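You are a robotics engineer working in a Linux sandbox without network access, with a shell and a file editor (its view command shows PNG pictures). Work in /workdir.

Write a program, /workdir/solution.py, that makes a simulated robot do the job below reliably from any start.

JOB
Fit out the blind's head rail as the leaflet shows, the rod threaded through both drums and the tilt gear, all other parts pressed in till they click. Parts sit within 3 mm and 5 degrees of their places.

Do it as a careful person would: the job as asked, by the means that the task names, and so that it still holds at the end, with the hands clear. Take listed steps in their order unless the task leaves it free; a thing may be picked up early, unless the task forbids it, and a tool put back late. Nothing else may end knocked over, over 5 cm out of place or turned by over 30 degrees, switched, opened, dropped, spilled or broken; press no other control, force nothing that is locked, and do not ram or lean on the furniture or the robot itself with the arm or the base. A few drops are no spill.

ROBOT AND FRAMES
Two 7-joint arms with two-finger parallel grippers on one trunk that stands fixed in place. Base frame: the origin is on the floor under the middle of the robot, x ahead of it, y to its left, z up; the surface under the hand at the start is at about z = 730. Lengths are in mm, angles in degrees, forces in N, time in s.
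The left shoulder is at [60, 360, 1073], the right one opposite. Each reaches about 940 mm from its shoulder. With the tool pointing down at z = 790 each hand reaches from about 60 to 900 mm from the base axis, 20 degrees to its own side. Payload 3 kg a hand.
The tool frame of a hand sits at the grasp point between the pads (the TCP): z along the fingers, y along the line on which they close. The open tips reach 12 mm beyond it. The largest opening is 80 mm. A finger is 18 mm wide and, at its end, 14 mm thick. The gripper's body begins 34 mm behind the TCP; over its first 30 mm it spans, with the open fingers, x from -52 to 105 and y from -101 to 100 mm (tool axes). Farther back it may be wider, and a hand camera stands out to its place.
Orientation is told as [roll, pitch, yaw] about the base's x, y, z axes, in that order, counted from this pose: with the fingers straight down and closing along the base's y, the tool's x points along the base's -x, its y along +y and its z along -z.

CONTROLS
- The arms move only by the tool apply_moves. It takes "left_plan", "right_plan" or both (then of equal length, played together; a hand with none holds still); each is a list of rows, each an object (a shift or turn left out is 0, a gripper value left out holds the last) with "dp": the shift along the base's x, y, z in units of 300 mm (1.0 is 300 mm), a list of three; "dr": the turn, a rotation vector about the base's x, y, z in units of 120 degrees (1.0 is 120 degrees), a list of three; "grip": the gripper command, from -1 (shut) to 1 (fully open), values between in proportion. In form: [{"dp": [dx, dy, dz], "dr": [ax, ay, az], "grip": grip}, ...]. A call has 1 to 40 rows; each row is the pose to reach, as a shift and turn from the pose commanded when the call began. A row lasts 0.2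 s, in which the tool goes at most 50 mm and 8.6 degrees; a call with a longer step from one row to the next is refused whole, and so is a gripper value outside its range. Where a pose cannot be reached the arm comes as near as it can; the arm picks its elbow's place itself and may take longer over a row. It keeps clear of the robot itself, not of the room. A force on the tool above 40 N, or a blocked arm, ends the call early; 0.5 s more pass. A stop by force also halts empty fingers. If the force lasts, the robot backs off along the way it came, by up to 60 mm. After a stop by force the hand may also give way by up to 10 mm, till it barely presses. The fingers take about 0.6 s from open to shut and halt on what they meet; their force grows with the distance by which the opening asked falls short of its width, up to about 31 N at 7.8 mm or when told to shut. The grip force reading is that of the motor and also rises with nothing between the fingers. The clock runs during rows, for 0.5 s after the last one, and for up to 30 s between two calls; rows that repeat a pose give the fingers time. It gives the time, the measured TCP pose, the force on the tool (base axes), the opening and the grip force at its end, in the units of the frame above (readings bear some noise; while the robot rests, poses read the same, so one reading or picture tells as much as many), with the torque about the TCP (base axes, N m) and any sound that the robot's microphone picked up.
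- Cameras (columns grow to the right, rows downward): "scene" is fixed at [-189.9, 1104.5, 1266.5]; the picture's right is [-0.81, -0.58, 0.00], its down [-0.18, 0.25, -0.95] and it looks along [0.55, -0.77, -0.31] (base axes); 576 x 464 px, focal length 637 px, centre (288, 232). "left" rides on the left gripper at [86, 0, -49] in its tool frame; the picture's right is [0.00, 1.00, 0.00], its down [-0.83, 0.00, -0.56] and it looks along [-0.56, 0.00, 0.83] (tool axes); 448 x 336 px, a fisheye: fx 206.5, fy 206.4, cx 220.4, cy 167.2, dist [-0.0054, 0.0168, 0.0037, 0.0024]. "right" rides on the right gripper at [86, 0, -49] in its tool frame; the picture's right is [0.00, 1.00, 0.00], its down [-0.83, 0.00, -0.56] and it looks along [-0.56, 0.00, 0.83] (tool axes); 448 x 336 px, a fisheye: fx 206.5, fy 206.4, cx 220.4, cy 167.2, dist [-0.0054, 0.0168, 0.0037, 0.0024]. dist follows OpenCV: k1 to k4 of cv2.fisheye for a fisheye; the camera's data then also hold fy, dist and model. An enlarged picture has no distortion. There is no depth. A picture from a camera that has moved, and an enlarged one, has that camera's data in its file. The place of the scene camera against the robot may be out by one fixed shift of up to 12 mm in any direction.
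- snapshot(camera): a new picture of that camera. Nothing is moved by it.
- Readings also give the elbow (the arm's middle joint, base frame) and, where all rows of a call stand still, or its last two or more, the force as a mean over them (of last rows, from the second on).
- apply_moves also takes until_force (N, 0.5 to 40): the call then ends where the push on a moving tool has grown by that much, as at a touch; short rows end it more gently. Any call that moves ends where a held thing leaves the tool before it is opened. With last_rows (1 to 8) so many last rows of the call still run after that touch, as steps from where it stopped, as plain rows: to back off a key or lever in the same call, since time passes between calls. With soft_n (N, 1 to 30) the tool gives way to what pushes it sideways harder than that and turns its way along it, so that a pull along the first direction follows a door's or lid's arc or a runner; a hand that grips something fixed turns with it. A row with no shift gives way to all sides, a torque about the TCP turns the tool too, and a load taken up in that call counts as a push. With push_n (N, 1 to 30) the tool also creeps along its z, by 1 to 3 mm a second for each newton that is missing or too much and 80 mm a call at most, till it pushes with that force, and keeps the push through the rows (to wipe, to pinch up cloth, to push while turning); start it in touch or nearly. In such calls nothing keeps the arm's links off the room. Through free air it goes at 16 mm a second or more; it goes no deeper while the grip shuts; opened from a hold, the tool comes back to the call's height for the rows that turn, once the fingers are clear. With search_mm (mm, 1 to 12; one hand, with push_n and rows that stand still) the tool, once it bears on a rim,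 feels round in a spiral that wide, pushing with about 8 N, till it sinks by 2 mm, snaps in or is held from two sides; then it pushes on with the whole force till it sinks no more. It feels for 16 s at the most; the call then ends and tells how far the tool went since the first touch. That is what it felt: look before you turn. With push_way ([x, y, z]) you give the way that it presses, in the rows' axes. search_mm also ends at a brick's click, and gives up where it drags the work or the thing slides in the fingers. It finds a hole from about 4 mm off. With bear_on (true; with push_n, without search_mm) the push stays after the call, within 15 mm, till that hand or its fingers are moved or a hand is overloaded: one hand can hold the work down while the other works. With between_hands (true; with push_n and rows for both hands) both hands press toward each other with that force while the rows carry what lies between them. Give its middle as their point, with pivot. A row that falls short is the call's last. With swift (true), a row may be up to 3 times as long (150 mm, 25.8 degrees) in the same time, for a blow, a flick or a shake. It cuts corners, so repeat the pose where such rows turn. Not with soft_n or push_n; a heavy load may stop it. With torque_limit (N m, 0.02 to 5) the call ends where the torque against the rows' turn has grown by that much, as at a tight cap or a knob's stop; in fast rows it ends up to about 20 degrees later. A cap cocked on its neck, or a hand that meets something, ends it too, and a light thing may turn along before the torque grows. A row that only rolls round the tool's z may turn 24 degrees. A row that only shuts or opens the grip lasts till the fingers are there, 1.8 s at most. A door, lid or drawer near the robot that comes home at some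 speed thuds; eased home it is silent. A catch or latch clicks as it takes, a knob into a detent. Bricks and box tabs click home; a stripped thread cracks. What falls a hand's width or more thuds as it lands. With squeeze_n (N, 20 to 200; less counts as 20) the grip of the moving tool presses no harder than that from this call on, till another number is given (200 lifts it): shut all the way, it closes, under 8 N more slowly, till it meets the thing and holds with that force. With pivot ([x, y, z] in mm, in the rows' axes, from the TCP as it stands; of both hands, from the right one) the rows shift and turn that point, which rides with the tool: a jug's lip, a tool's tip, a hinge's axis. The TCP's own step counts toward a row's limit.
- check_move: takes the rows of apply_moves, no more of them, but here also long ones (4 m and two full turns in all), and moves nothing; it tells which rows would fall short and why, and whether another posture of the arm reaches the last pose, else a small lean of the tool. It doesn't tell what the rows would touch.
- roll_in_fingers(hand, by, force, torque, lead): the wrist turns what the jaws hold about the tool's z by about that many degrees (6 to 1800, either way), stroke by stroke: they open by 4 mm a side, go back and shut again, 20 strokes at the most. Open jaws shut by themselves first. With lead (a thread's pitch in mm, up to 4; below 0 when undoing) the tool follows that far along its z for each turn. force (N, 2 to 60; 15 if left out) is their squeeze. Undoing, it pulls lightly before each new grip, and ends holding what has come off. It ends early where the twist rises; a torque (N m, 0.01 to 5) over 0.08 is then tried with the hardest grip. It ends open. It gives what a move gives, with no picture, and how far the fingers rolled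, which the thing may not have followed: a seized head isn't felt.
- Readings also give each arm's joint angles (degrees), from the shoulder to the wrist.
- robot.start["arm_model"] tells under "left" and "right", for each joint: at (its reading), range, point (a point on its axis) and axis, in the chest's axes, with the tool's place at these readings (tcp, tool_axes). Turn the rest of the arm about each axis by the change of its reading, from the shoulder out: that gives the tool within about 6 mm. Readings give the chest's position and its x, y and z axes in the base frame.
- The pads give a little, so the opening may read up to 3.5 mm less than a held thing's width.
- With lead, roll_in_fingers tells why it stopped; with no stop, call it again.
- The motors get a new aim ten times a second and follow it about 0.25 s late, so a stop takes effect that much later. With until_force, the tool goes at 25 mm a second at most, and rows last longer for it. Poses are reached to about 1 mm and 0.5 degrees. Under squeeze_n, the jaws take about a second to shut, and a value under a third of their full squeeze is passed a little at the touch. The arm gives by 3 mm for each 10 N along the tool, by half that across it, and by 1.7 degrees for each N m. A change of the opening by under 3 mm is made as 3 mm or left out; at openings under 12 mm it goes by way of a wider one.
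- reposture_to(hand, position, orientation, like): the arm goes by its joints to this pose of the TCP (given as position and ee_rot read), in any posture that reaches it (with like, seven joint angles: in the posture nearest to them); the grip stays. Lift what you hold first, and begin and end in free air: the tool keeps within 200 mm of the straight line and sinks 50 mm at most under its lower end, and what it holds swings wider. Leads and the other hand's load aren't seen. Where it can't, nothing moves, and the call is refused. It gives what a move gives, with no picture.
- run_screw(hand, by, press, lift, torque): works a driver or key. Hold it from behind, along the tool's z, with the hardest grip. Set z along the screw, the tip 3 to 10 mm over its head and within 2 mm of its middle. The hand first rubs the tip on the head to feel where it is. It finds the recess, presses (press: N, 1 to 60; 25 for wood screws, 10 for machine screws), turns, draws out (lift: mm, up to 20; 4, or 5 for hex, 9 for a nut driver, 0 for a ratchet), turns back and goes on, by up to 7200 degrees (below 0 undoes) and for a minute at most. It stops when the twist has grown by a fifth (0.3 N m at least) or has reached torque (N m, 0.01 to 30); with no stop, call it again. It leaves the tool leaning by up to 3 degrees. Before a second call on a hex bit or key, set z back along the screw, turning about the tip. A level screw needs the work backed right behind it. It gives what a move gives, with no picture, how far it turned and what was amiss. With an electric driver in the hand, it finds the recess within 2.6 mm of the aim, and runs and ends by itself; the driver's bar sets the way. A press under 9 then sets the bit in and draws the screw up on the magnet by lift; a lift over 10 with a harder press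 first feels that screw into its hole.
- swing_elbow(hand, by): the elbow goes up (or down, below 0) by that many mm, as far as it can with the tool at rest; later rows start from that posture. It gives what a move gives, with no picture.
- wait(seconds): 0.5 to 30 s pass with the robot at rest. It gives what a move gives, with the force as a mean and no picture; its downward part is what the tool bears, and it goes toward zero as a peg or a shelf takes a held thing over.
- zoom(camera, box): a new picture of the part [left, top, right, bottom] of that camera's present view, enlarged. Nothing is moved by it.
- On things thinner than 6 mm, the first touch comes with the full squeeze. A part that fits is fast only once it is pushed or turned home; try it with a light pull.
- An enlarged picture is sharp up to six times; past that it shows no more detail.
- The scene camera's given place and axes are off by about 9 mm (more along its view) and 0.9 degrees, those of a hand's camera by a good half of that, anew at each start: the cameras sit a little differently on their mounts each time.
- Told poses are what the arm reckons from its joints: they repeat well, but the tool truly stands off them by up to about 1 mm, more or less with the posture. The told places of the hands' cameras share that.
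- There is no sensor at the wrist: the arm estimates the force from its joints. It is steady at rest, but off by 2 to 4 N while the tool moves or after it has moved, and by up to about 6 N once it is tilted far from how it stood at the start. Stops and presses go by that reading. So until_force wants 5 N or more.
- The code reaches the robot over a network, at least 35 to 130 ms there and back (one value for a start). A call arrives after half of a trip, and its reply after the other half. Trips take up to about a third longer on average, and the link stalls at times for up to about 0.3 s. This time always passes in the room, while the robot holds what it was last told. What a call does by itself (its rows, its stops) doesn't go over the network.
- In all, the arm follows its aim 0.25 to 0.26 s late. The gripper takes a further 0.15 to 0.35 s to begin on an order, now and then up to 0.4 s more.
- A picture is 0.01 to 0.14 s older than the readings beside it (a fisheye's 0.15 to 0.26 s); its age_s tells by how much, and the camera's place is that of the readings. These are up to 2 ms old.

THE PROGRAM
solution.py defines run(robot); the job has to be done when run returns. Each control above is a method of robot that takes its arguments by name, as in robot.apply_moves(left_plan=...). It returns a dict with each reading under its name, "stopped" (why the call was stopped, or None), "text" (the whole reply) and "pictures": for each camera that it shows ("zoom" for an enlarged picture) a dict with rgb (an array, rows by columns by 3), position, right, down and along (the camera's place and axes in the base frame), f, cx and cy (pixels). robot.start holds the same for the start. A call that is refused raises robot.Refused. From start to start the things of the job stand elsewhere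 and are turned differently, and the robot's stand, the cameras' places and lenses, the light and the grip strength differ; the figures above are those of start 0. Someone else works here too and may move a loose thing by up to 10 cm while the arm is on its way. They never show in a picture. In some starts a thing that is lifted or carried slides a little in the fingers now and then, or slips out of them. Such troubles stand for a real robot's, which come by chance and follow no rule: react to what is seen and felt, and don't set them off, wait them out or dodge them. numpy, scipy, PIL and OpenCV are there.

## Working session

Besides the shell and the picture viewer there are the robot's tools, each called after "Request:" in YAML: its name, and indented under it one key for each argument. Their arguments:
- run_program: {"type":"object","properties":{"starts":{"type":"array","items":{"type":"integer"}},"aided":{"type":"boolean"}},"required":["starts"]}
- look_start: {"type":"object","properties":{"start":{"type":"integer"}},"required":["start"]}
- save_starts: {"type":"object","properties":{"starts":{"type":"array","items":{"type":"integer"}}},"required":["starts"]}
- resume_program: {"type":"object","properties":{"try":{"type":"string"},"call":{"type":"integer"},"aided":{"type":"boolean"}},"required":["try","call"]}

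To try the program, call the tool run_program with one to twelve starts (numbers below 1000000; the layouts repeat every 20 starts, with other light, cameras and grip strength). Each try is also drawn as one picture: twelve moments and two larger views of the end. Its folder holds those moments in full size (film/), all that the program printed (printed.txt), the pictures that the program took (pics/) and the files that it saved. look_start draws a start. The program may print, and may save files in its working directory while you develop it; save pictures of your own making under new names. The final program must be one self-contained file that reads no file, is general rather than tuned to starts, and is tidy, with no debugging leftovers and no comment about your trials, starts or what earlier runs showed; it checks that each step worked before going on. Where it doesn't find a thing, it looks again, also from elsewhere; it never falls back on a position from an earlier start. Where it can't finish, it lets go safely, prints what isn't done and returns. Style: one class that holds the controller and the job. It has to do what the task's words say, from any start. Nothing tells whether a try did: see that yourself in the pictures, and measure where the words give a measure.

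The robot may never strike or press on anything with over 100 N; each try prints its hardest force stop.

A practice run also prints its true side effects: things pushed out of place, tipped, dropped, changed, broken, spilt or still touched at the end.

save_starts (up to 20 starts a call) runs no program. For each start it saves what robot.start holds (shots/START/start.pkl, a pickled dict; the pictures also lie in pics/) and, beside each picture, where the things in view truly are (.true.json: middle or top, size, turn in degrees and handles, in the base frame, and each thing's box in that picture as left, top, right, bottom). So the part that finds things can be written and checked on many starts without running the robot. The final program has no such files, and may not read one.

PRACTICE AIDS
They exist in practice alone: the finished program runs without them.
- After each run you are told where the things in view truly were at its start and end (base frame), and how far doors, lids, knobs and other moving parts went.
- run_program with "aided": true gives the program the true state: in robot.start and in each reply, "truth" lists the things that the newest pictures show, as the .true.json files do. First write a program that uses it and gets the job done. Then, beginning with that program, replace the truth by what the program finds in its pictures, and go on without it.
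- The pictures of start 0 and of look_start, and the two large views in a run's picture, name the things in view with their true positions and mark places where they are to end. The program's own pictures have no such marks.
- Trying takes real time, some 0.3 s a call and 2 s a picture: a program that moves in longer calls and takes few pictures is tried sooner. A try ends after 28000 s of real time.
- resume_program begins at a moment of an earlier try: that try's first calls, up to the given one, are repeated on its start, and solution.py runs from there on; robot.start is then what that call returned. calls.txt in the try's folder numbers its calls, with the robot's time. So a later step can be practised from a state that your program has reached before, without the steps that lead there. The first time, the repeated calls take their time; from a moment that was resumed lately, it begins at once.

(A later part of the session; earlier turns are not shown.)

Request:
run_program:
  starts: [7,16]
  aided: true

```text
start 7: the program ran to its end; ended at 593 s after 82 calls; force stops 0; side effects: none; picture: runs/009_start7/film.png
truly, at the start (base frame, mm): tape drum middle [548.0, -268.0, 766.0], turned -90.0 degrees; tape drum middle [548.0, -353.0, 766.0], turned -90.0 degrees; tilt rod middle [641.0, -133.0, 769.0], turned -90.0 degrees; cord lock middle [464.0, -369.0, 756.0], turned 124.0 degrees; end plug middle [630.0, 207.0, 773.0], turned -90.0 degrees; drum cradle middle [596.0, 289.0, 762.0], turned -47.0 degrees; end plug middle [630.0, -473.0, 773.0], turned -90.0 degrees; drum cradle middle [519.0, -33.0, 769.0], turned -175.0 degrees; tilt gear middle [715.0, 80.0, 747.0], turned 94.0 degrees; centre brace middle [548.0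, -113.0, 773.0], turned -90.0 degrees; head rail middle [440.0, -3.0, 768.0], turned -90.0 degrees; teal work board middle [520.0, -133.0, 751.0], turned -90.0 degrees
truly, at the end (base frame, mm): tape drum middle [548.0, -268.0, 766.0], turned -90.0 degrees; tape drum middle [548.0, -353.0, 766.0], turned -90.0 degrees; tilt rod middle [641.0, -133.0, 769.0], turned -90.0 degrees; cord lock middle [464.0, -369.0, 756.0], turned 124.0 degrees; end plug middle [630.0, 207.0, 773.0], turned -90.0 degrees; drum cradle middle [596.0, 289.0, 762.0], turned -47.0 degrees; end plug middle [630.0, -473.0, 773.0], turned -90.0 degrees; drum cradle middle [519.0, -33.0, 769.0], turned -175.0 degrees; tilt gear middle [715.0, 80.0, 747.0], turned 94.0 degrees; centre brace middle [548.0, -113.0, 773.0], turned -90.0 degrees; head rail middle [440.0, -3.0, 768.0], turned -90.0 degrees; leaflet middle [851.0, -126.0, 863.0], turned -91.0 degrees; teal work board middle [520.0, -133.0, 751.0], turned -90.0 degrees
9 found

start 16: the program ran to its end; ended at 389 s after 65 calls; force stops 0; side effects: none; picture: runs/009_start16/film.png
truly, at the start (base frame, mm): tape drum middle [498.0, -118.0, 766.0], turned -90.0 degrees; tape drum middle [498.0, -203.0, 766.0], turned -90.0 degrees; tilt rod middle [591.0, 17.0, 769.0], turned -90.0 degrees; cord lock middle [403.0, -171.0, 756.0], turned 166.0 degrees; end plug middle [580.0, 357.0, 773.0], turned -90.0 degrees; drum cradle middle [482.0, 105.0, 769.0], turned -30.0 degrees; end plug middle [580.0, -323.0, 773.0], turned -90.0 degrees; drum cradle middle [550.0, 466.0, 753.0], turned 73.0 degrees; tilt gear middle [654.0, 252.0, 755.0], turned 80.0 degrees; centre brace middle [498.0, 37.0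, 773.0], turned -90.0 degrees; head rail middle [390.0, 147.0, 768.0], turned -90.0 degrees; teal work board middle [470.0, 17.0, 751.0], turned -90.0 degrees
truly, at the end (base frame, mm): tape drum middle [498.0, -118.0, 766.0], turned -90.0 degrees; tape drum middle [498.0, -203.0, 766.0], turned -90.0 degrees; tilt rod middle [591.0, 17.0, 769.0], turned -90.0 degrees; cord lock middle [403.0, -171.0, 756.0], turned 166.0 degrees; end plug middle [580.0, 357.0, 773.0], turned -90.0 degrees; drum cradle middle [482.0, 105.0, 769.0], turned -30.0 degrees; end plug middle [580.0, -323.0, 773.0], turned -90.0 degrees; drum cradle middle [550.0, 466.0, 753.0], turned 73.0 degrees; tilt gear middle [654.0, 252.0, 755.0], turned 80.0 degrees; centre brace middle [498.0, 37.0, 773.0], turned -90.0 degrees; teal work board middle [470.0, 17.0, 751.0], turned -90.0 degrees; head rail middle [390.0, 147.0, 768.0], turned -90.0 degrees; leaflet middle [831.0, 59.0, 863.0], turned -82.0 degrees
10 found
```

```bash
cd /workdir; ls; ls dev dev/src; wc -l dev/src/*; cat dev/src/10_geom.py dev/src/20_models.py
```

```text
dev
pics
runs
shots
solution.py
start0
dev:
b.py
base.py
base2.py
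build.py
ld.py
mont.py
ortho.py
out
rec.py
run_survey.py
sol.py
src
t1.py
t2.py
t3.py
t4.py
t5.py
t6.py
t7.py
t8.py
tv.py

dev/src:
10_geom.py
20_models.py
30_vision.py
40_grips.py
50_job.py
  168 dev/src/10_geom.py
  102 dev/src/20_models.py
  382 dev/src/30_vision.py
   78 dev/src/40_grips.py
  271 dev/src/50_job.py
 1001 total
"""Fit out a blind's head rail with two arms.

Every thing of the job is modelled as a union of convex pieces. The models are matched to the
edges in the hand cameras' pictures to find the things, and they also serve to plan grasps that
touch nothing else. Lengths are in mm, angles in degrees, forces in N; poses are 4 x 4 matrices.
"""
import itertools
from types import SimpleNamespace

import cv2
import numpy as np
from numpy.lib.stride_tricks import sliding_window_view
from scipy.spatial import ConvexHull
from scipy.spatial.transform import Rotation


# ---------------------------------------------------------------- poses

def pose(position=(0, 0, 0), turn=(0, 0, 0)):
    """The pose with that position and rotation vector."""
    matrix = np.eye(4)
    matrix[:3, :3] = cv2.Rodrigues(np.radians(np.asarray(turn, float)))[0]
    matrix[:3, 3] = position
    return matrix


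def inverse(matrix):
    return np.linalg.inv(matrix)


def carry(matrix, points):
    return np.asarray(points, float) @ matrix[:3, :3].T + matrix[:3, 3]


def shifted(matrix, shift):
    return pose(shift) @ matrix


def turn_of(matrix):
    return Rotation.from_matrix(matrix[:3, :3]).as_rotvec(degrees=True)


def length(vector):
    return float(np.linalg.norm(vector))


def heading(vector):
    return float(np.degrees(np.arctan2(vector[1], vector[0])))


def angle_between(a, b):
    return float(np.degrees(np.arccos(np.clip(np.dot(a, b) / length(a) / length(b), -1, 1))))


def tilt_of(matrix):
    return angle_between(matrix[:3, 2], (0, 0, 1))


# ---------------------------------------------------------------- shapes

def box(xs, ys, zs):
    return np.array(list(itertools.product(xs, ys, zs)), float)


def prism(section, ys):
    """A section given in (x, z), drawn out along y."""
    return np.array([(x, y, z) for x, z in section for y in ys], float)


def lathe(profile, z=0.0, sides=20):
    """A profile given in (y, radius), spun round a line along y at height z."""
    angles = np.arange(sides) * 2 * np.pi / sides
    return np.array([(r * np.cos(a), y, z + r * np.sin(a)) for y, r in profile for a in angles])


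def both_sides(piece, axis=0):
    return [piece, piece * np.where(np.arange(3) == axis, -1, 1)]


def footed(half_x, half_y, top):
    """A block whose bottom edges are chamfered."""
    return np.vstack([box((2 - half_x, half_x - 2), (1 - half_y, half_y - 1), (0,)),
                      box((-half_x, half_x), (-half_y, half_y), (2, top))])


def depths(shape, points):
    """How far points (in the shape's frame) lie outside each of its pieces; negative inside."""
    return np.maximum.reduceat(points @ shape.planes[:, :3].T + shape.planes[:, 3], shape.firsts, axis=1)


def make_shape(pieces, marks=(), plain=(), spacing=2.5):
    """A union of convex pieces, with points along its edges and on its skin.

    marks are flat prints that only show edges; plain pieces only hide things and take up room.
    """
    planes, edges, skin = [], [], []
    for number, corners in enumerate([*pieces, *plain, *marks]):
        hull = ConvexHull(corners)
        solid = number < len(pieces) + len(plain)
        if solid:
            planes.append(np.unique(hull.equations.round(5) + 0.0, axis=0))
            for a, b, c in corners[hull.simplices]:
                a, b, c = max(((a, b, c), (b, c, a), (c, a, b)), key=lambda t: length(t[1] - t[2]))
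                us, vs = (np.linspace(0, 1, int(length(side) / (2 * spacing)) + 2) for side in (b - a, c - a))
                skin += [a + u * (b - a) + v * (c - a) for u in us for v in vs if u + v < 1.001]
        if solid and number >= len(pieces):
            continue
        normals = hull.equations[:, :3]
        for i, k in itertools.product(range(len(normals)), range(3)):
            j = hull.neighbors[i, k]
            a, b = corners[np.delete(hull.simplices[i], k)]
            if j < i or normals[i] @ normals[j] > 0.9999 or length(b - a) < 1:
                continue
            count = max(1, round(length(b - a) / spacing))
            edges += [(a + (b - a) * (n + 0.5) / count, (b - a) / length(b - a), normals[i], normals[j])
                      for n in range(count)]
    corners = np.vstack([*pieces, *plain])
    shape = SimpleNamespace(
        pieces=[*pieces, *plain], corners=corners, low=corners.min(0), high=corners.max(0),
        middle=(corners.min(0) + corners.max(0)) / 2, planes=np.vstack(planes),
        firsts=np.cumsum([0] + [len(p) for p in planes[:-1]]), skin=np.unique(np.round(skin, 1), axis=0))
    edges = np.array(edges).reshape(-1, 4, 3)
    point, tangent, one, other = edges.transpose(1, 0, 2)
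    cosine = np.sum(one * other, axis=1, keepdims=True)
    keep = np.ones(len(edges), bool)
    for face, beside in ((one, other), (other, one)):
        onward = beside - cosine * face
        onward /= np.linalg.norm(onward, axis=1, keepdims=True)
        keep &= depths(shape, point + 0.4 * onward - 0.03 * face).min(axis=1) > 0
    shape.edges, shape.sharp = edges[keep], cosine[keep, 0] < 0.85
    return shape


def make_thing(shape, place, name=None):
    return SimpleNamespace(shape=shape, pose=place, name=name)


def middle_of(thing):
    return carry(thing.pose, thing.shape.middle)


def hidden(thing, points, eye):
    """Which of these points the thing hides from the eye."""
    shape, back = thing.shape, inverse(thing.pose)
    points, eye = carry(back, points), carry(back, eye)
    rays = points - eye
    along = np.clip(rays @ (shape.middle - eye) / np.sum(rays * rays, axis=1), 0, 1)
    near = np.linalg.norm(eye + along[:, None] * rays - shape.middle, axis=1) < length(shape.high - shape.middle)
    at_point = points[near] @ shape.planes[:, :3].T + shape.planes[:, 3] + 0.15
    at_eye = shape.planes[:, :3] @ eye + shape.planes[:, 3] + 0.15
    crossing = at_point / np.where(at_point == at_eye, 1e-9, at_point - at_eye)
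    enters = np.where(at_point > 0, np.where(at_eye > 0, 2, crossing), 0)
    leaves = np.where((at_point <= 0) & (at_eye > 0), crossing, 1)
    near[near] = np.any(np.maximum.reduceat(enters, shape.firsts, axis=1)
                        < np.minimum.reduceat(leaves, shape.firsts, axis=1), axis=1)
    return near


def clearance(points, things, enough=12.0):
    """The least distance from the points to the things, counted up to enough."""
    least = enough
    for thing in things:
        local = carry(inverse(thing.pose), points)
        local = local[np.all((local > thing.shape.low - least) & (local < thing.shape.high + least), axis=1)]
        if len(local):
            least = min(least, depths(thing.shape, local).min())
    return float(least)


# ---------------------------------------------------------------- the things of the job
# A part's frame has its origin under its middle, y along the rail (toward the gear) and z up.

TABLE_Z = 730.0
BOARD_Z = 748.0
FLOOR = 3.0
ROD_HEIGHT = 23.0
ROD_HALF = 209.0
RAIL_ON_BOARD = (-80.0, 130.0, 0.0)
THICKNESS = {'lock': 30, 'gear': 34, 'plug': 12, 'cradle': 46, 'brace': 20}
ROUND = ('drum', 'rod')
SEARCH_ORDER = ('rod', 'brace', 'lock', 'drum', 'gear', 'cradle', 'plug')
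SEATS = [('plug', 219), ('gear', 180), ('cradle', 95), ('brace', 0), ('cradle', -95), ('lock', -175), ('plug', -219)]


def rail_shape():
    walls = both_sides(prism([(25.9, 0), (28.5, 0), (28.5, 40), (27.9, 40), (25.9, 38)], (-230, 230)))
    ribs, patches = [], []
    for kind, y in SEATS:
        half = THICKNESS[kind] / 2
        rib = np.vstack([box((-15, 15), (half + 0.4, half + 4.4), (FLOOR, 9)),
                         box((-14, 14), (half + 1.9, half + 2.9), (10.5,))])
        ribs += [piece + (0, y, 0) for piece in both_sides(rib, 1)]
        if kind != 'plug':
            patches.append(box((-12, 12), (y - half + 2, y + half - 2), (FLOOR - 0.1, FLOOR + 0.2)))
    jig = both_sides(box((29, 41), (-151, 151), (0, 8))) + both_sides(box((-16, 16), (231, 245), (0, 10)), 1)
    return make_shape(walls + [box((-25.9, 25.9), (-230, 230), (0, FLOOR))], patches, ribs + jig, spacing=3)


def rests_shape():
    """The blocks on the board that hold the drums and the rod."""
    chocks = [piece + (28, y, 0) for y in (-135, -220) for piece in both_sides(box((12, 20), (-15, 15), (0, 8)))]
    return make_shape([], plain=chocks + both_sides(box((110, 132), (103, 117), (0, 24)), 1), spacing=8)


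def gear_shape():
    body = np.vstack([footed(25, 17, 39), box((-14, 14), (-17, 17), (50,))])
    funnels = both_sides(lathe([(16.9, 10), (17.2, 10)], ROD_HEIGHT), 1)
    spot = lathe([(49.9, 6), (50.2, 6)], sides=12)[:, [0, 2, 1]]
    return make_shape([body], funnels + [spot])


def cradle_shape():
    sections = [[(7.8, 3), (25, 3), (25, 42.5), (11.5, 42.5), (7.8, 31.5)],
                [(3.3, 3), (7.8, 3), (7.8, 19), (3.3, 14.5)]]
    plate = [half for section in sections for half in both_sides(prism(section, (18, 23)))]
    plate.append(box((-3.3, 3.3), (18, 23), (3, 14.5)))
    return make_shape([footed(25, 23, 3)] + [side for piece in plate for side in both_sides(piece, 1)])


def brace_shape():
    leg = prism([(8, 32), (8, 6), (14, 0), (23, 0), (25, 2), (25, 32)], (-10, 10))
    return make_shape(both_sides(leg) + [box((-25, 25), (-10, 10), (32, 50))])


def drum_shape():
    ends = [lathe([(11.5, 15.5), (12.5, 17), (15.5, 17), (17, 15)], 17), lathe([(17, 7.5), (25, 7.5)], 17, 14)]
    return make_shape([lathe([(-11.5, 15.5), (11.5, 15.5)], 17)] + [side for end in ends for side in both_sides(end, 1)],
                      both_sides(lathe([(24.9, 6), (25.2, 6)], 17, 14), 1))


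def finger_shape():
    finger = [box((-9, 9), (0, 14.3), (-5.5, 12)),
              np.vstack([box((-9, 9), (6, 14.3), (-5.5,)), box((-11, 11), (18, 26), (-22,))]),
              box((-12, 12), (18, 26), (-34, -22))]
    return make_shape(finger, spacing=1.6)


def pads_shape():
    """The black pads of the fully open fingers."""
    pad = np.vstack([box((-9, 9), (40, 48), (-5.5,)), box((-9, 9), (40, 49), (-5, 7.5)),
                     box((-7.7, 7.7), (40, 49), (10.3,)), box((-5, 5), (40, 49), (12,))])
    return make_shape(both_sides(pad, 1), spacing=1.0)


def palm_shape():
    body = np.vstack([box((-12, 12), (-102, 102), (-34,)), box((-21, 21), (-102, 102), (-55, -110))])
    return make_shape([], plain=[body, box((-52, -28), (-16, 16), (-85, -44)),
                                 lathe([(-230, 50), (-105, 50)])[:, [0, 2, 1]]], spacing=3.5)


SHAPES = {
    'lock': make_shape([footed(25, 15, 16)], both_sides(box((10.3, 13.7), (-11, 11), (15.9, 16.4)))),
    'gear': gear_shape(),
    'plug': make_shape([footed(25, 6, 50)]),
    'cradle': cradle_shape(),
    'drum': drum_shape(),
    'brace': brace_shape(),
    'rod': make_shape([lathe([(-ROD_HALF, 0.8), (10 - ROD_HALF, 3.25), (ROD_HALF - 10, 3.25), (ROD_HALF, 0.8)], sides=24)]),
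    'rail': rail_shape(),
    'board': make_shape([box((-155, 155), (-400, 400), (TABLE_Z - BOARD_Z, 0))], spacing=8),
    'rests': rests_shape(),
    'table': make_shape([], plain=[box((0, 1400), (-1200, 1200), (TABLE_Z - 40, TABLE_Z))], spacing=400),
    'leaflet': make_shape([prism([(0, 0), (135, 265), (136, 264), (1, 0)], (-210, 210))], spacing=8,
                          plain=[prism([(20, 0), (135, 240), (193, 0)], (-200, 200))]),
    'finger': finger_shape(),
    'pads': pads_shape(),
    'palm': palm_shape(),
    'camera': make_shape([], plain=[box((75, 113), (-14, 14), (-85, -46))], spacing=3.5),
}
```

```bash
cd /workdir; cat dev/src/30_vision.py
```

```text
# ---------------------------------------------------------------- matching shapes to pictures

def project(view, points):
    """Pixel positions of points of the base frame."""
    x, y, z = ((np.asarray(points, float) - view.eye[:3, 3]) @ view.eye[:3, :3]).T
    if view.lens is None:
        scale = 1 / np.maximum(z, 1e-3)
    else:
        radius = np.maximum(np.hypot(x, y), 1e-9)
        angle = np.arctan2(radius, z)
        scale = angle * np.polyval([*view.lens[::-1], 1], angle ** 2) / radius
    return np.stack([view.centre[0] + view.focal[0] * x * scale, view.centre[1] + view.focal[1] * y * scale], -1)


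def in_frame(view, pixels, margin=3):
    inside = np.all((pixels > margin) & (pixels < np.array(view.rgb.shape[1::-1]) - 1 - margin), axis=-1)
    return inside if view.lens is None else inside & (np.linalg.norm(pixels - view.centre, axis=-1) < 1.05 * view.focal[0])


def pixels_per_mm(view, point):
    return view.focal[0] / length(point - view.eye[:3, 3])


def sample(image, pixels):
    """The image's values at an array (rows by columns by 2) of pixel positions."""
    return cv2.remap(image, np.asarray(pixels, np.float32), None, cv2.INTER_LINEAR)


def edge_tensor(rgb):
    """The colour gradient's products (xx, xy, yy), in units of the picture's grain."""
    smooth = cv2.GaussianBlur(rgb.astype(np.float32), (0, 0), 1.0)
    gx, gy = (cv2.Sobel(smooth, -1, *order, scale=1 / 8) for order in ((1, 0), (0, 1)))
    tensor = np.dstack([(gx * gx).sum(2), (gx * gy).sum(2), (gy * gy).sum(2)])
    grain = np.sqrt(np.percentile(tensor[..., 0] + tensor[..., 2], 40))
    return tensor / np.float32(1.2 + 1.5 * grain) ** 2


def edge_strength(tensor, nx, ny):
    """The strength of edges that run square to the direction (nx, ny)."""
    xx, xy, yy = np.moveaxis(tensor, -1, 0)
    across = xx * nx * nx + 2 * xy * nx * ny + yy * ny * ny
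    return np.sqrt(np.maximum(across - 3 * (xx + yy - across), 0))


def outline(shape, place, view, others=(), every=1):
    """The edge points of a shape that show in a view, their pixels, pixel normals and weights."""
    eye = view.eye[:3, 3]
    point, tangent, one, other = shape.edges[::every].transpose(1, 0, 2)
    toward = carry(inverse(place), eye) - point
    front, back = np.sum(one * toward, axis=1) > 0, np.sum(other * toward, axis=1) > 0
    rim = front != back
    shown = rim | (front & shape.sharp[::every])
    point, tangent, rim = point[shown], tangent[shown], rim[shown]
    pixels = project(view, carry(place, point))
    run = project(view, carry(place, point + tangent)) - pixels
    size = np.linalg.norm(run, axis=1)
    shown = in_frame(view, pixels) & (size > 0.3 * pixels_per_mm(view, carry(place, shape.middle)))
    for thing in [make_thing(shape, place), *others]:
        shown[shown] = ~hidden(thing, carry(place, point[shown]), eye)
    normals = run[shown, ::-1] * (1, -1) / size[shown, None]
    return point[shown], pixels[shown], normals, np.where(rim[shown], 1.0, 0.35)


def edges_near(view, pixels, normals, reach):
    """Offsets along the normals, and how clearly an edge lies at each (0 to 1)."""
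    offsets = np.arange(-np.ceil(reach) - 1, np.ceil(reach) + 2)
    tensor = sample(view.tensor, pixels[:, None] + offsets[:, None] * normals[:, None])
    strength = edge_strength(tensor, normals[:, :1], normals[:, 1:])
    before, here, after = strength[:, :-2], strength[:, 1:-1], strength[:, 2:]
    peak = (here > before) & (here >= after) & (here > 0.7)
    exact = offsets[1:-1] + 0.5 * (before - after) / np.minimum(before - 2 * here + after, -1e-6)
    return exact, np.where(peak, here / (here + 1.5), 0)


def support(shape, place, view, others=()):
    """The weight of the shape's edge points that have an edge in the picture, and of all that show."""
    _, pixels, normals, weights = outline(shape, place, view, [*view.blinds, *others])
    if len(pixels) == 0:
        return np.zeros(2)
    tolerance = max(1.2, 0.6 * pixels_per_mm(view, carry(place, shape.middle)))
    offsets, clearness = edges_near(view, pixels, normals, tolerance + 1)
    found = np.max(clearness * (np.abs(offsets) < tolerance), axis=1)
    return np.array([weights @ np.minimum(2 * found, 1), weights.sum()])


def agreement(shape, place, views, others=()):
    """The share of the shape's edges that the pictures bear out."""
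    found, shown = sum(support(shape, place, view, others) for view in views)
    return found / (shown + 3)


def fit_edges(sightings, spread, reaches, start=None):
    """The numbers that lay shapes' edges on those of the pictures.

    A sighting is (shape, view, placed, others): placed(numbers) is the shape's pose and the others
    may hide it. spread tells how far from zero each number is expected; reaches, how far (mm)
    edges are sought in each round.
    """
    numbers = np.zeros(len(spread)) if start is None else np.array(start, float)
    prior = np.diag(1 / np.square(np.maximum(spread, 1e-3)))
    for reach in reaches:
        lines = []
        for shape, view, placed, others in sightings:
            place = placed(numbers)
            points, pixels, normals, weights = outline(shape, place, view, others)
            if len(points) < 5:
                continue
            scale = pixels_per_mm(view, carry(place, points.mean(0)))
            width = max(reach * scale, 2.0)
            slopes = [np.sum((project(view, carry(placed(numbers + step), points)) - pixels) * normals, axis=1) * 100
                      for step in np.eye(len(numbers)) / 100]
            lines.append((np.transpose(slopes), *edges_near(view, pixels, normals, width),
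                          weights / ((0.8 * scale) ** 2 + 2), width))
        change = np.zeros(len(numbers))
        for narrowing in (0.6, 0.5, 0.4, 0.35):
            matrix, target = prior.copy(), -prior @ numbers
            for slopes, offsets, clearness, weights, width in lines:
                belief = clearness * np.exp(-0.5 * ((offsets - (slopes @ change)[:, None]) / (narrowing * width)) ** 2)
                best = np.arange(len(belief)), belief.argmax(axis=1)
                weighted = slopes.T * belief[best] * weights
                matrix += weighted @ slopes
                target += weighted @ offsets[best]
            change = np.linalg.solve(matrix, target)
        numbers = numbers + change
    return numbers


def refine(shape, place, views, spread, others=(), reaches=(4, 2, 1)):
    """A pose improved by edges. spread: its doubt along and about its own axes, at its middle."""
    centred, back = place @ pose(shape.middle), pose(-shape.middle)

    def placed(numbers):
        return centred @ pose(numbers[:3], numbers[3:]) @ back

    return placed(fit_edges([(shape, view, placed, [*view.blinds, *others]) for view in views], spread, reaches))


def best_fit(shape, places, views, spread, others=(), reaches=(4, 2, 1)):
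    """Of several poses, each refined, the one that the pictures bear out best, and how well."""
    fits = [refine(shape, place, views, spread, others, reaches) for place in places]
    return max(((fit, agreement(shape, fit, views, others)) for fit in fits), key=lambda pair: pair[1])


# ---------------------------------------------------------------- colours

TINTS = {  # log(red / green), log(blue / green), their spreads, and the range of brightness
    'board': (-0.45, -0.23, 0.20, 0.16, 0, 255),
    'table': (0.17, -0.27, 0.13, 0.15, 70, 255),
    'lock': (0.55, -0.42, 0.22, 0.26, 15, 190),
    'gear': (0.07, -0.02, 0.13, 0.11, 0, 85),
    'plug': (0.04, -0.08, 0.08, 0.08, 105, 255),
    'cradle': (0.04, 0.00, 0.10, 0.09, 30, 205),
    'drum': (0.08, -0.25, 0.10, 0.13, 110, 255),
    'brace': (-0.60, 0.55, 0.40, 0.35, 0, 255),
    'rod': (0.15, -0.95, 0.22, 0.45, 30, 255),
    'leaflet': (0.05, -0.05, 0.06, 0.06, 150, 255),
}


def tints(rgb):
    logs = np.log(cv2.GaussianBlur(rgb.astype(np.float32), (0, 0), 0.8) + 6)
    return logs[..., ::2] - logs[..., 1:2]


def likeness(view, kind):
    """For each pixel, how much it has the colour of that kind of thing (0 to 1)."""
    if kind not in view.colours:
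        red, blue, red_spread, blue_spread, darkest, brightest = TINTS[kind]
        off = np.sum(np.square((tints(view.rgb) - view.cast - (red, blue)) / (red_spread, blue_spread)), axis=2)
        grey = view.rgb.mean(axis=2)
        lit = np.clip((grey - darkest) / 20 + 1, 0, 1) * np.clip((brightest - grey) / 20 + 1, 0, 1)
        view.colours[kind] = (lit / (1 + off ** 3 / 3)).astype(np.float32)
    return view.colours[kind]


def cast_of(view):
    """A camera's colour cast, from the green of the board."""
    green = tints(view.rgb)[likeness(view, 'board') > 0.8]
    return np.median(green, axis=0) - TINTS['board'][:2] if len(green) > 500 else np.zeros(2)


# ---------------------------------------------------------------- searching

def seen_from_above(view, image, xs, ys, z):
    """An image of a view laid on the level z, with rows along x and columns along y."""
    grid = np.stack(np.broadcast_arrays(xs[:, None], ys, z), -1)
    return sample(image.astype(np.float32), project(view, grid.reshape(-1, 3)).reshape(len(xs), len(ys), 2))


def search(shape, places, shifts, views, others=(), kind=None, cell=2.0, keep=8):
    """The best of the given poses, each moved by the best of the shifts, by edges and colour."""
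    anchor = carry(places[0], shape.middle)
    inside = shape.middle + 0.9 * (shape.skin[::max(1, len(shape.skin) // 40)] - shape.middle)
    scores = np.zeros((len(places), len(shifts)))
    for view in views:
        zoom = min(1.0, 1 / (cell * pixels_per_mm(view, anchor)))
        moves = np.round((project(view, anchor + shifts) - project(view, [anchor])) * zoom).astype(int)
        pad = np.abs(moves).max()
        grow = np.ones((2 * int(1 / zoom) + 1,) * 2, np.uint8)
        layers = [cv2.dilate(edge_strength(view.tensor, np.cos(a), np.sin(a)).astype(np.float32), grow)
                  for a in np.arange(12) * np.pi / 12]
        layers = [layer / (layer + 2) for layer in layers] + ([likeness(view, kind)] if kind else [])
        layers = np.array([cv2.resize(cv2.GaussianBlur(layer, (0, 0), 0.7 / zoom), None, fx=zoom, fy=zoom,
                                      interpolation=cv2.INTER_AREA) for layer in layers])
        windows = sliding_window_view(np.pad(layers, ((0, 0), (pad, pad), (pad, pad))), (2 * pad + 1,) * 2, (1, 2))
        corner = np.array(layers.shape[:0:-1]) - 1
        for score, place in zip(scores, places):
            _, pixels, normals, weights = outline(shape, place, view, others, every=2)
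            bins = np.round(np.arctan2(normals[:, 1], normals[:, 0]) / np.pi * 12).astype(int) % 12
            weights = weights / (weights.sum() + 3)
            if kind:
                pixels = np.vstack([pixels, project(view, carry(place, inside))])
                bins = np.append(bins, [12] * len(inside))
                weights = np.append(weights, [0.5 / len(inside)] * len(inside))
            columns, rows = np.clip(((pixels + 0.5) * zoom).astype(int), 0, corner).T
            total = np.tensordot(weights.astype(np.float32), windows[bins, rows, columns], 1)
            score += total[moves[:, 1] + pad, moves[:, 0] + pad]
    return [shifted(places[i], shifts[scores[i].argmax()]) for i in np.argsort(-scores.max(axis=1))[:keep]]


def shift_grid(span, step, levels=(0,)):
    side = np.arange(-span, span + step / 2, step)
    return box(side, side, levels)


def board_from(views):
    """The pose of the green board, from its outline on its own level; None if it doesn't show."""
    xs, ys = np.arange(0, 1100, 4.0), np.arange(-900, 900, 4.0)
    green = np.max([seen_from_above(view, likeness(view, 'board'), xs, ys, BOARD_Z) for view in views], axis=0) > 0.5
    green = cv2.morphologyEx(green.astype(np.uint8), cv2.MORPH_OPEN, np.ones((3, 3), np.uint8))
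    count, labels, stats, _ = cv2.connectedComponentsWithStats(cv2.dilate(green, np.ones((5, 5), np.uint8)))
    if count < 2:
        return None
    rows, columns = np.nonzero(green & (labels == 1 + stats[1:, cv2.CC_STAT_AREA].argmax()))
    middle, sides, turn = cv2.minAreaRect(np.column_stack([xs[rows], ys[columns]]).astype(np.float32))
    if np.any(np.abs(np.sort(sides) - (SHAPES['board'].high - SHAPES['board'].low)[:2]) > 40):
        return None
    turn += 90 * (sides[0] > sides[1])
    return pose((*middle, BOARD_Z), (0, 0, (turn + 90) % 180 - 90))


def plan_view(views, kind, xs, ys, z, known=()):
    """For each view, where on the level z it shows that kind's colour; NaN where it shows a known thing."""
    grid, layers = box(xs, ys, (z,)), []
    for view in views:
        eye = view.eye[:3, 3]
        ground = eye + (grid - eye) * (eye[2] - min(z, BOARD_Z + 1)) / (eye[2] - z)
        shown = in_frame(view, project(view, grid))
        for thing in [*view.blinds, *known]:
            shown[shown] = ~hidden(thing, ground[shown], eye)
        shown = cv2.erode(shown.reshape(len(xs), len(ys)).astype(np.uint8), np.ones((3, 3), np.uint8))
        layers.append(np.where(shown, seen_from_above(view, likeness(view, kind), xs, ys, z), np.nan))
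    return np.array(layers, np.float32)


def most(layers):
    return np.nan_to_num(np.fmax.reduce(layers))


def area_round(board, margin, step):
    corners = carry(board.pose, board.shape.pieces[0])
    return [np.arange(corners[:, k].min() - margin, corners[:, k].max() + margin, step) for k in (0, 1)]


def likely_spots(views, kind, board, known, number):
    """The spots where something unknown stands on the board or the table, those of that kind's colour first."""
    xs, ys = area_round(board, 170, 5.0)
    z = BOARD_Z + 10
    on_board = np.all(np.abs(carry(inverse(board.pose), box(xs, ys, (z,)))[:, :2]) < board.shape.high[:2] - 22, axis=1)
    green, wood = (plan_view(views, name, xs, ys, z) for name in ('board', 'table'))
    ground = np.minimum(green + wood * ~on_board.reshape(len(xs), len(ys)), 1)
    colour = plan_view(views, kind, xs, ys, z, known)
    standing = np.nan_to_num(np.fmin.reduce(1 - ground + 0 * colour)) * (0.2 + most(colour))
    radius = np.hypot(*np.mgrid[-14:15, -14:15]) * 5.0
    inside, ring = (np.float32(mask / mask.sum()) for mask in (radius < 21, (radius > 45) & (radius < 70)))
    score = cv2.filter2D(standing, -1, inside) * np.clip(4 * cv2.filter2D(most(ground), -1, ring) - 1.2, 0, 1)
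    score, spots = cv2.GaussianBlur(score, (0, 0), 1), []
    while len(spots) < number and score.max() > 0.06:
        row, column = np.unravel_index(score.argmax(), score.shape)
        spots.append(np.array([xs[row], ys[column], z]))
        cv2.circle(score, (int(column), int(row)), 8, 0, -1)
    return spots


def lying_turns(kind):
    """The ways that a part may lie, in groups from the most to the least likely."""
    flat = [(0, 0, 0)] if kind == 'drum' else [(90, 0, 0), (0, 90, 0), (0, 180, 0)]
    heights = 1 - (np.arange(260) + 0.5) / 130
    slanted = [np.degrees(np.arccos(z)) * np.array([np.cos(2.4 * k), np.sin(2.4 * k), 0])
               for k, z in enumerate(heights) if np.cos(2.4 * k) > 0]
    for tilts, step in (([(0, 0, 0)], 6), (flat, 9), (slanted[:20], 13), (slanted[20:], 15)):
        yield [pose(turn=(0, 0, yaw)) @ pose(turn=tilt) for tilt in tilts
               for yaw in range(0, 360 if np.any(tilt) else 180, step)]


def resting(shape, turn, spot, level):
    """The pose with that turn whose middle is over the spot and whose lowest corner is on the level."""
    middle = carry(turn, shape.middle)
    return shifted(turn, (spot[0] - middle[0], spot[1] - middle[1], level - carry(turn, shape.corners)[:, 2].min()))


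def colour_share(kind, place, views, others=()):
    """How much of a part's picture has the part's colour."""
    shape, values = SHAPES[kind], [0.0]
    points = carry(place, shape.middle + 0.9 * (shape.skin[::3] - shape.middle))
    for view in views:
        shown = in_frame(view, project(view, points))
        for thing in [*view.blinds, *others]:
            shown[shown] = ~hidden(thing, points[shown], view.eye[:3, 3])
        if shown.any():
            values += list(sample(likeness(view, kind), project(view, points[shown])[None])[0])
    return float(np.mean(values))


def identify(kind, spot, views, others, groups=3):
    """The pose of a part of that kind near the spot, and how well the views bear it out."""
    shape, best = SHAPES[kind], (None, 0.0)
    shifts = shift_grid(33, 2.2, (0, TABLE_Z - BOARD_Z) if groups < 4 else range(-18, 30, 9))
    for turns in itertools.islice(lying_turns(kind), groups):
        places = search(shape, [resting(shape, turn, spot, BOARD_Z) for turn in turns], shifts, views,
                        kind=kind, keep=6 + len(turns) // 40)
        place, score = best_fit(shape, places, views, (4, 4, 4, 6, 6, 6), others, (6, 4, 3, 2, 1.5, 1))
        if score > best[1] and colour_share(kind, place, views, others) > 0.35:
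            best = place, score
        if best[1] > 0.8:
            break
    return best


def leaflet_from(views, board):
    """The pose of the leaning leaflet, from the foot of its white sheet, and how clear that is."""
    xs, ys = area_round(board, 450, 5.0)
    white, table = (most(plan_view(views, name, xs, ys, TABLE_Z)) for name in ('leaflet', 'table'))
    x, y = np.mgrid[-56:57, -56:57] * 5.0
    best = (-1.0, None)
    for yaw in np.radians(np.arange(-45, 46, 2)):
        ahead, aside = x * np.cos(yaw) + y * np.sin(yaw), np.abs(y * np.cos(yaw) - x * np.sin(yaw))
        sheet = (ahead > 0) & (ahead < 35) & (aside < 210)
        around = (ahead > -35) & (ahead < 25) & (aside < 260) & ~sheet
        score = cv2.filter2D(white - table, -1, np.float32(sheet / sheet.sum() - around / around.sum()))
        row, column = np.unravel_index(score.argmax(), score.shape)
        best = max(best, (score.max(), pose((xs[row], ys[column], TABLE_Z), (0, 0, np.degrees(yaw)))), key=lambda b: b[0])
    return refine(SHAPES['leaflet'], best[1], views, (5, 10, 0, 0, 0, 2), [board], (16, 10, 6, 4)), best[0]


def rod_from(views, board, known):
    """The pose of the level rod, from the longest line of its colour; None if there is none."""
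    xs, ys = area_round(board, 170, 3.0)
    z = BOARD_Z + 15
    rows, columns = np.nonzero(most(plan_view(views, 'rod', xs, ys, z, known)) > 0.4)
    points, best = np.column_stack([xs[rows], ys[columns]]), (0, None)
    for yaw in range(-90, 90) if len(points) else ():
        turn = pose(turn=(0, 0, yaw))
        across, along = (points @ turn[:2, :2]).T
        counts, lines = np.histogram(across, np.arange(across.min() - 3, across.max() + 9, 3))
        near = np.abs(across - lines[np.convolve(counts, (1, 1, 1), 'same').argmax()] - 1.5) < 6
        near &= np.abs(along - np.median(along[near])) < ROD_HALF + 60
        filled = len(np.unique(along[near] // 10)) + near.sum() / 100
        if filled > best[0]:
            best = filled, turn @ pose((across[near].mean(), np.percentile(along[near], (1, 99)).mean(), z))
    return best[1] if best[0] > 24 else None


def settle(kind, place, views, others):
    """A found pose made exact with the knowledge that a level part stands on the board or the table."""
    shape = SHAPES[kind]
    if kind in ROUND:
        place = rolled_upright(shape, place)
    foot = carry(place, shape.corners)[:, 2].min()
    level = min((TABLE_Z, BOARD_Z), key=lambda z: abs(z - foot))
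    if tilt_of(place) > 3.5 or abs(foot - level) > 3 or kind in ROUND:
        return place
    turn = pose(turn=(0, 0, heading(place[:, 0])))
    return refine(shape, resting(shape, turn, carry(place, shape.middle), level), views, (3, 3, 0, 0, 0, 3), others, (2, 1, 1))


def rolled_upright(shape, place):
    """The same pose of a round thing, rolled about its axis so that its z points as far up as it can."""
    roll = np.degrees(np.arctan2(place[2, 0], place[2, 2]))
    return place @ pose(shape.middle, (0, roll, 0)) @ pose(-shape.middle)
```

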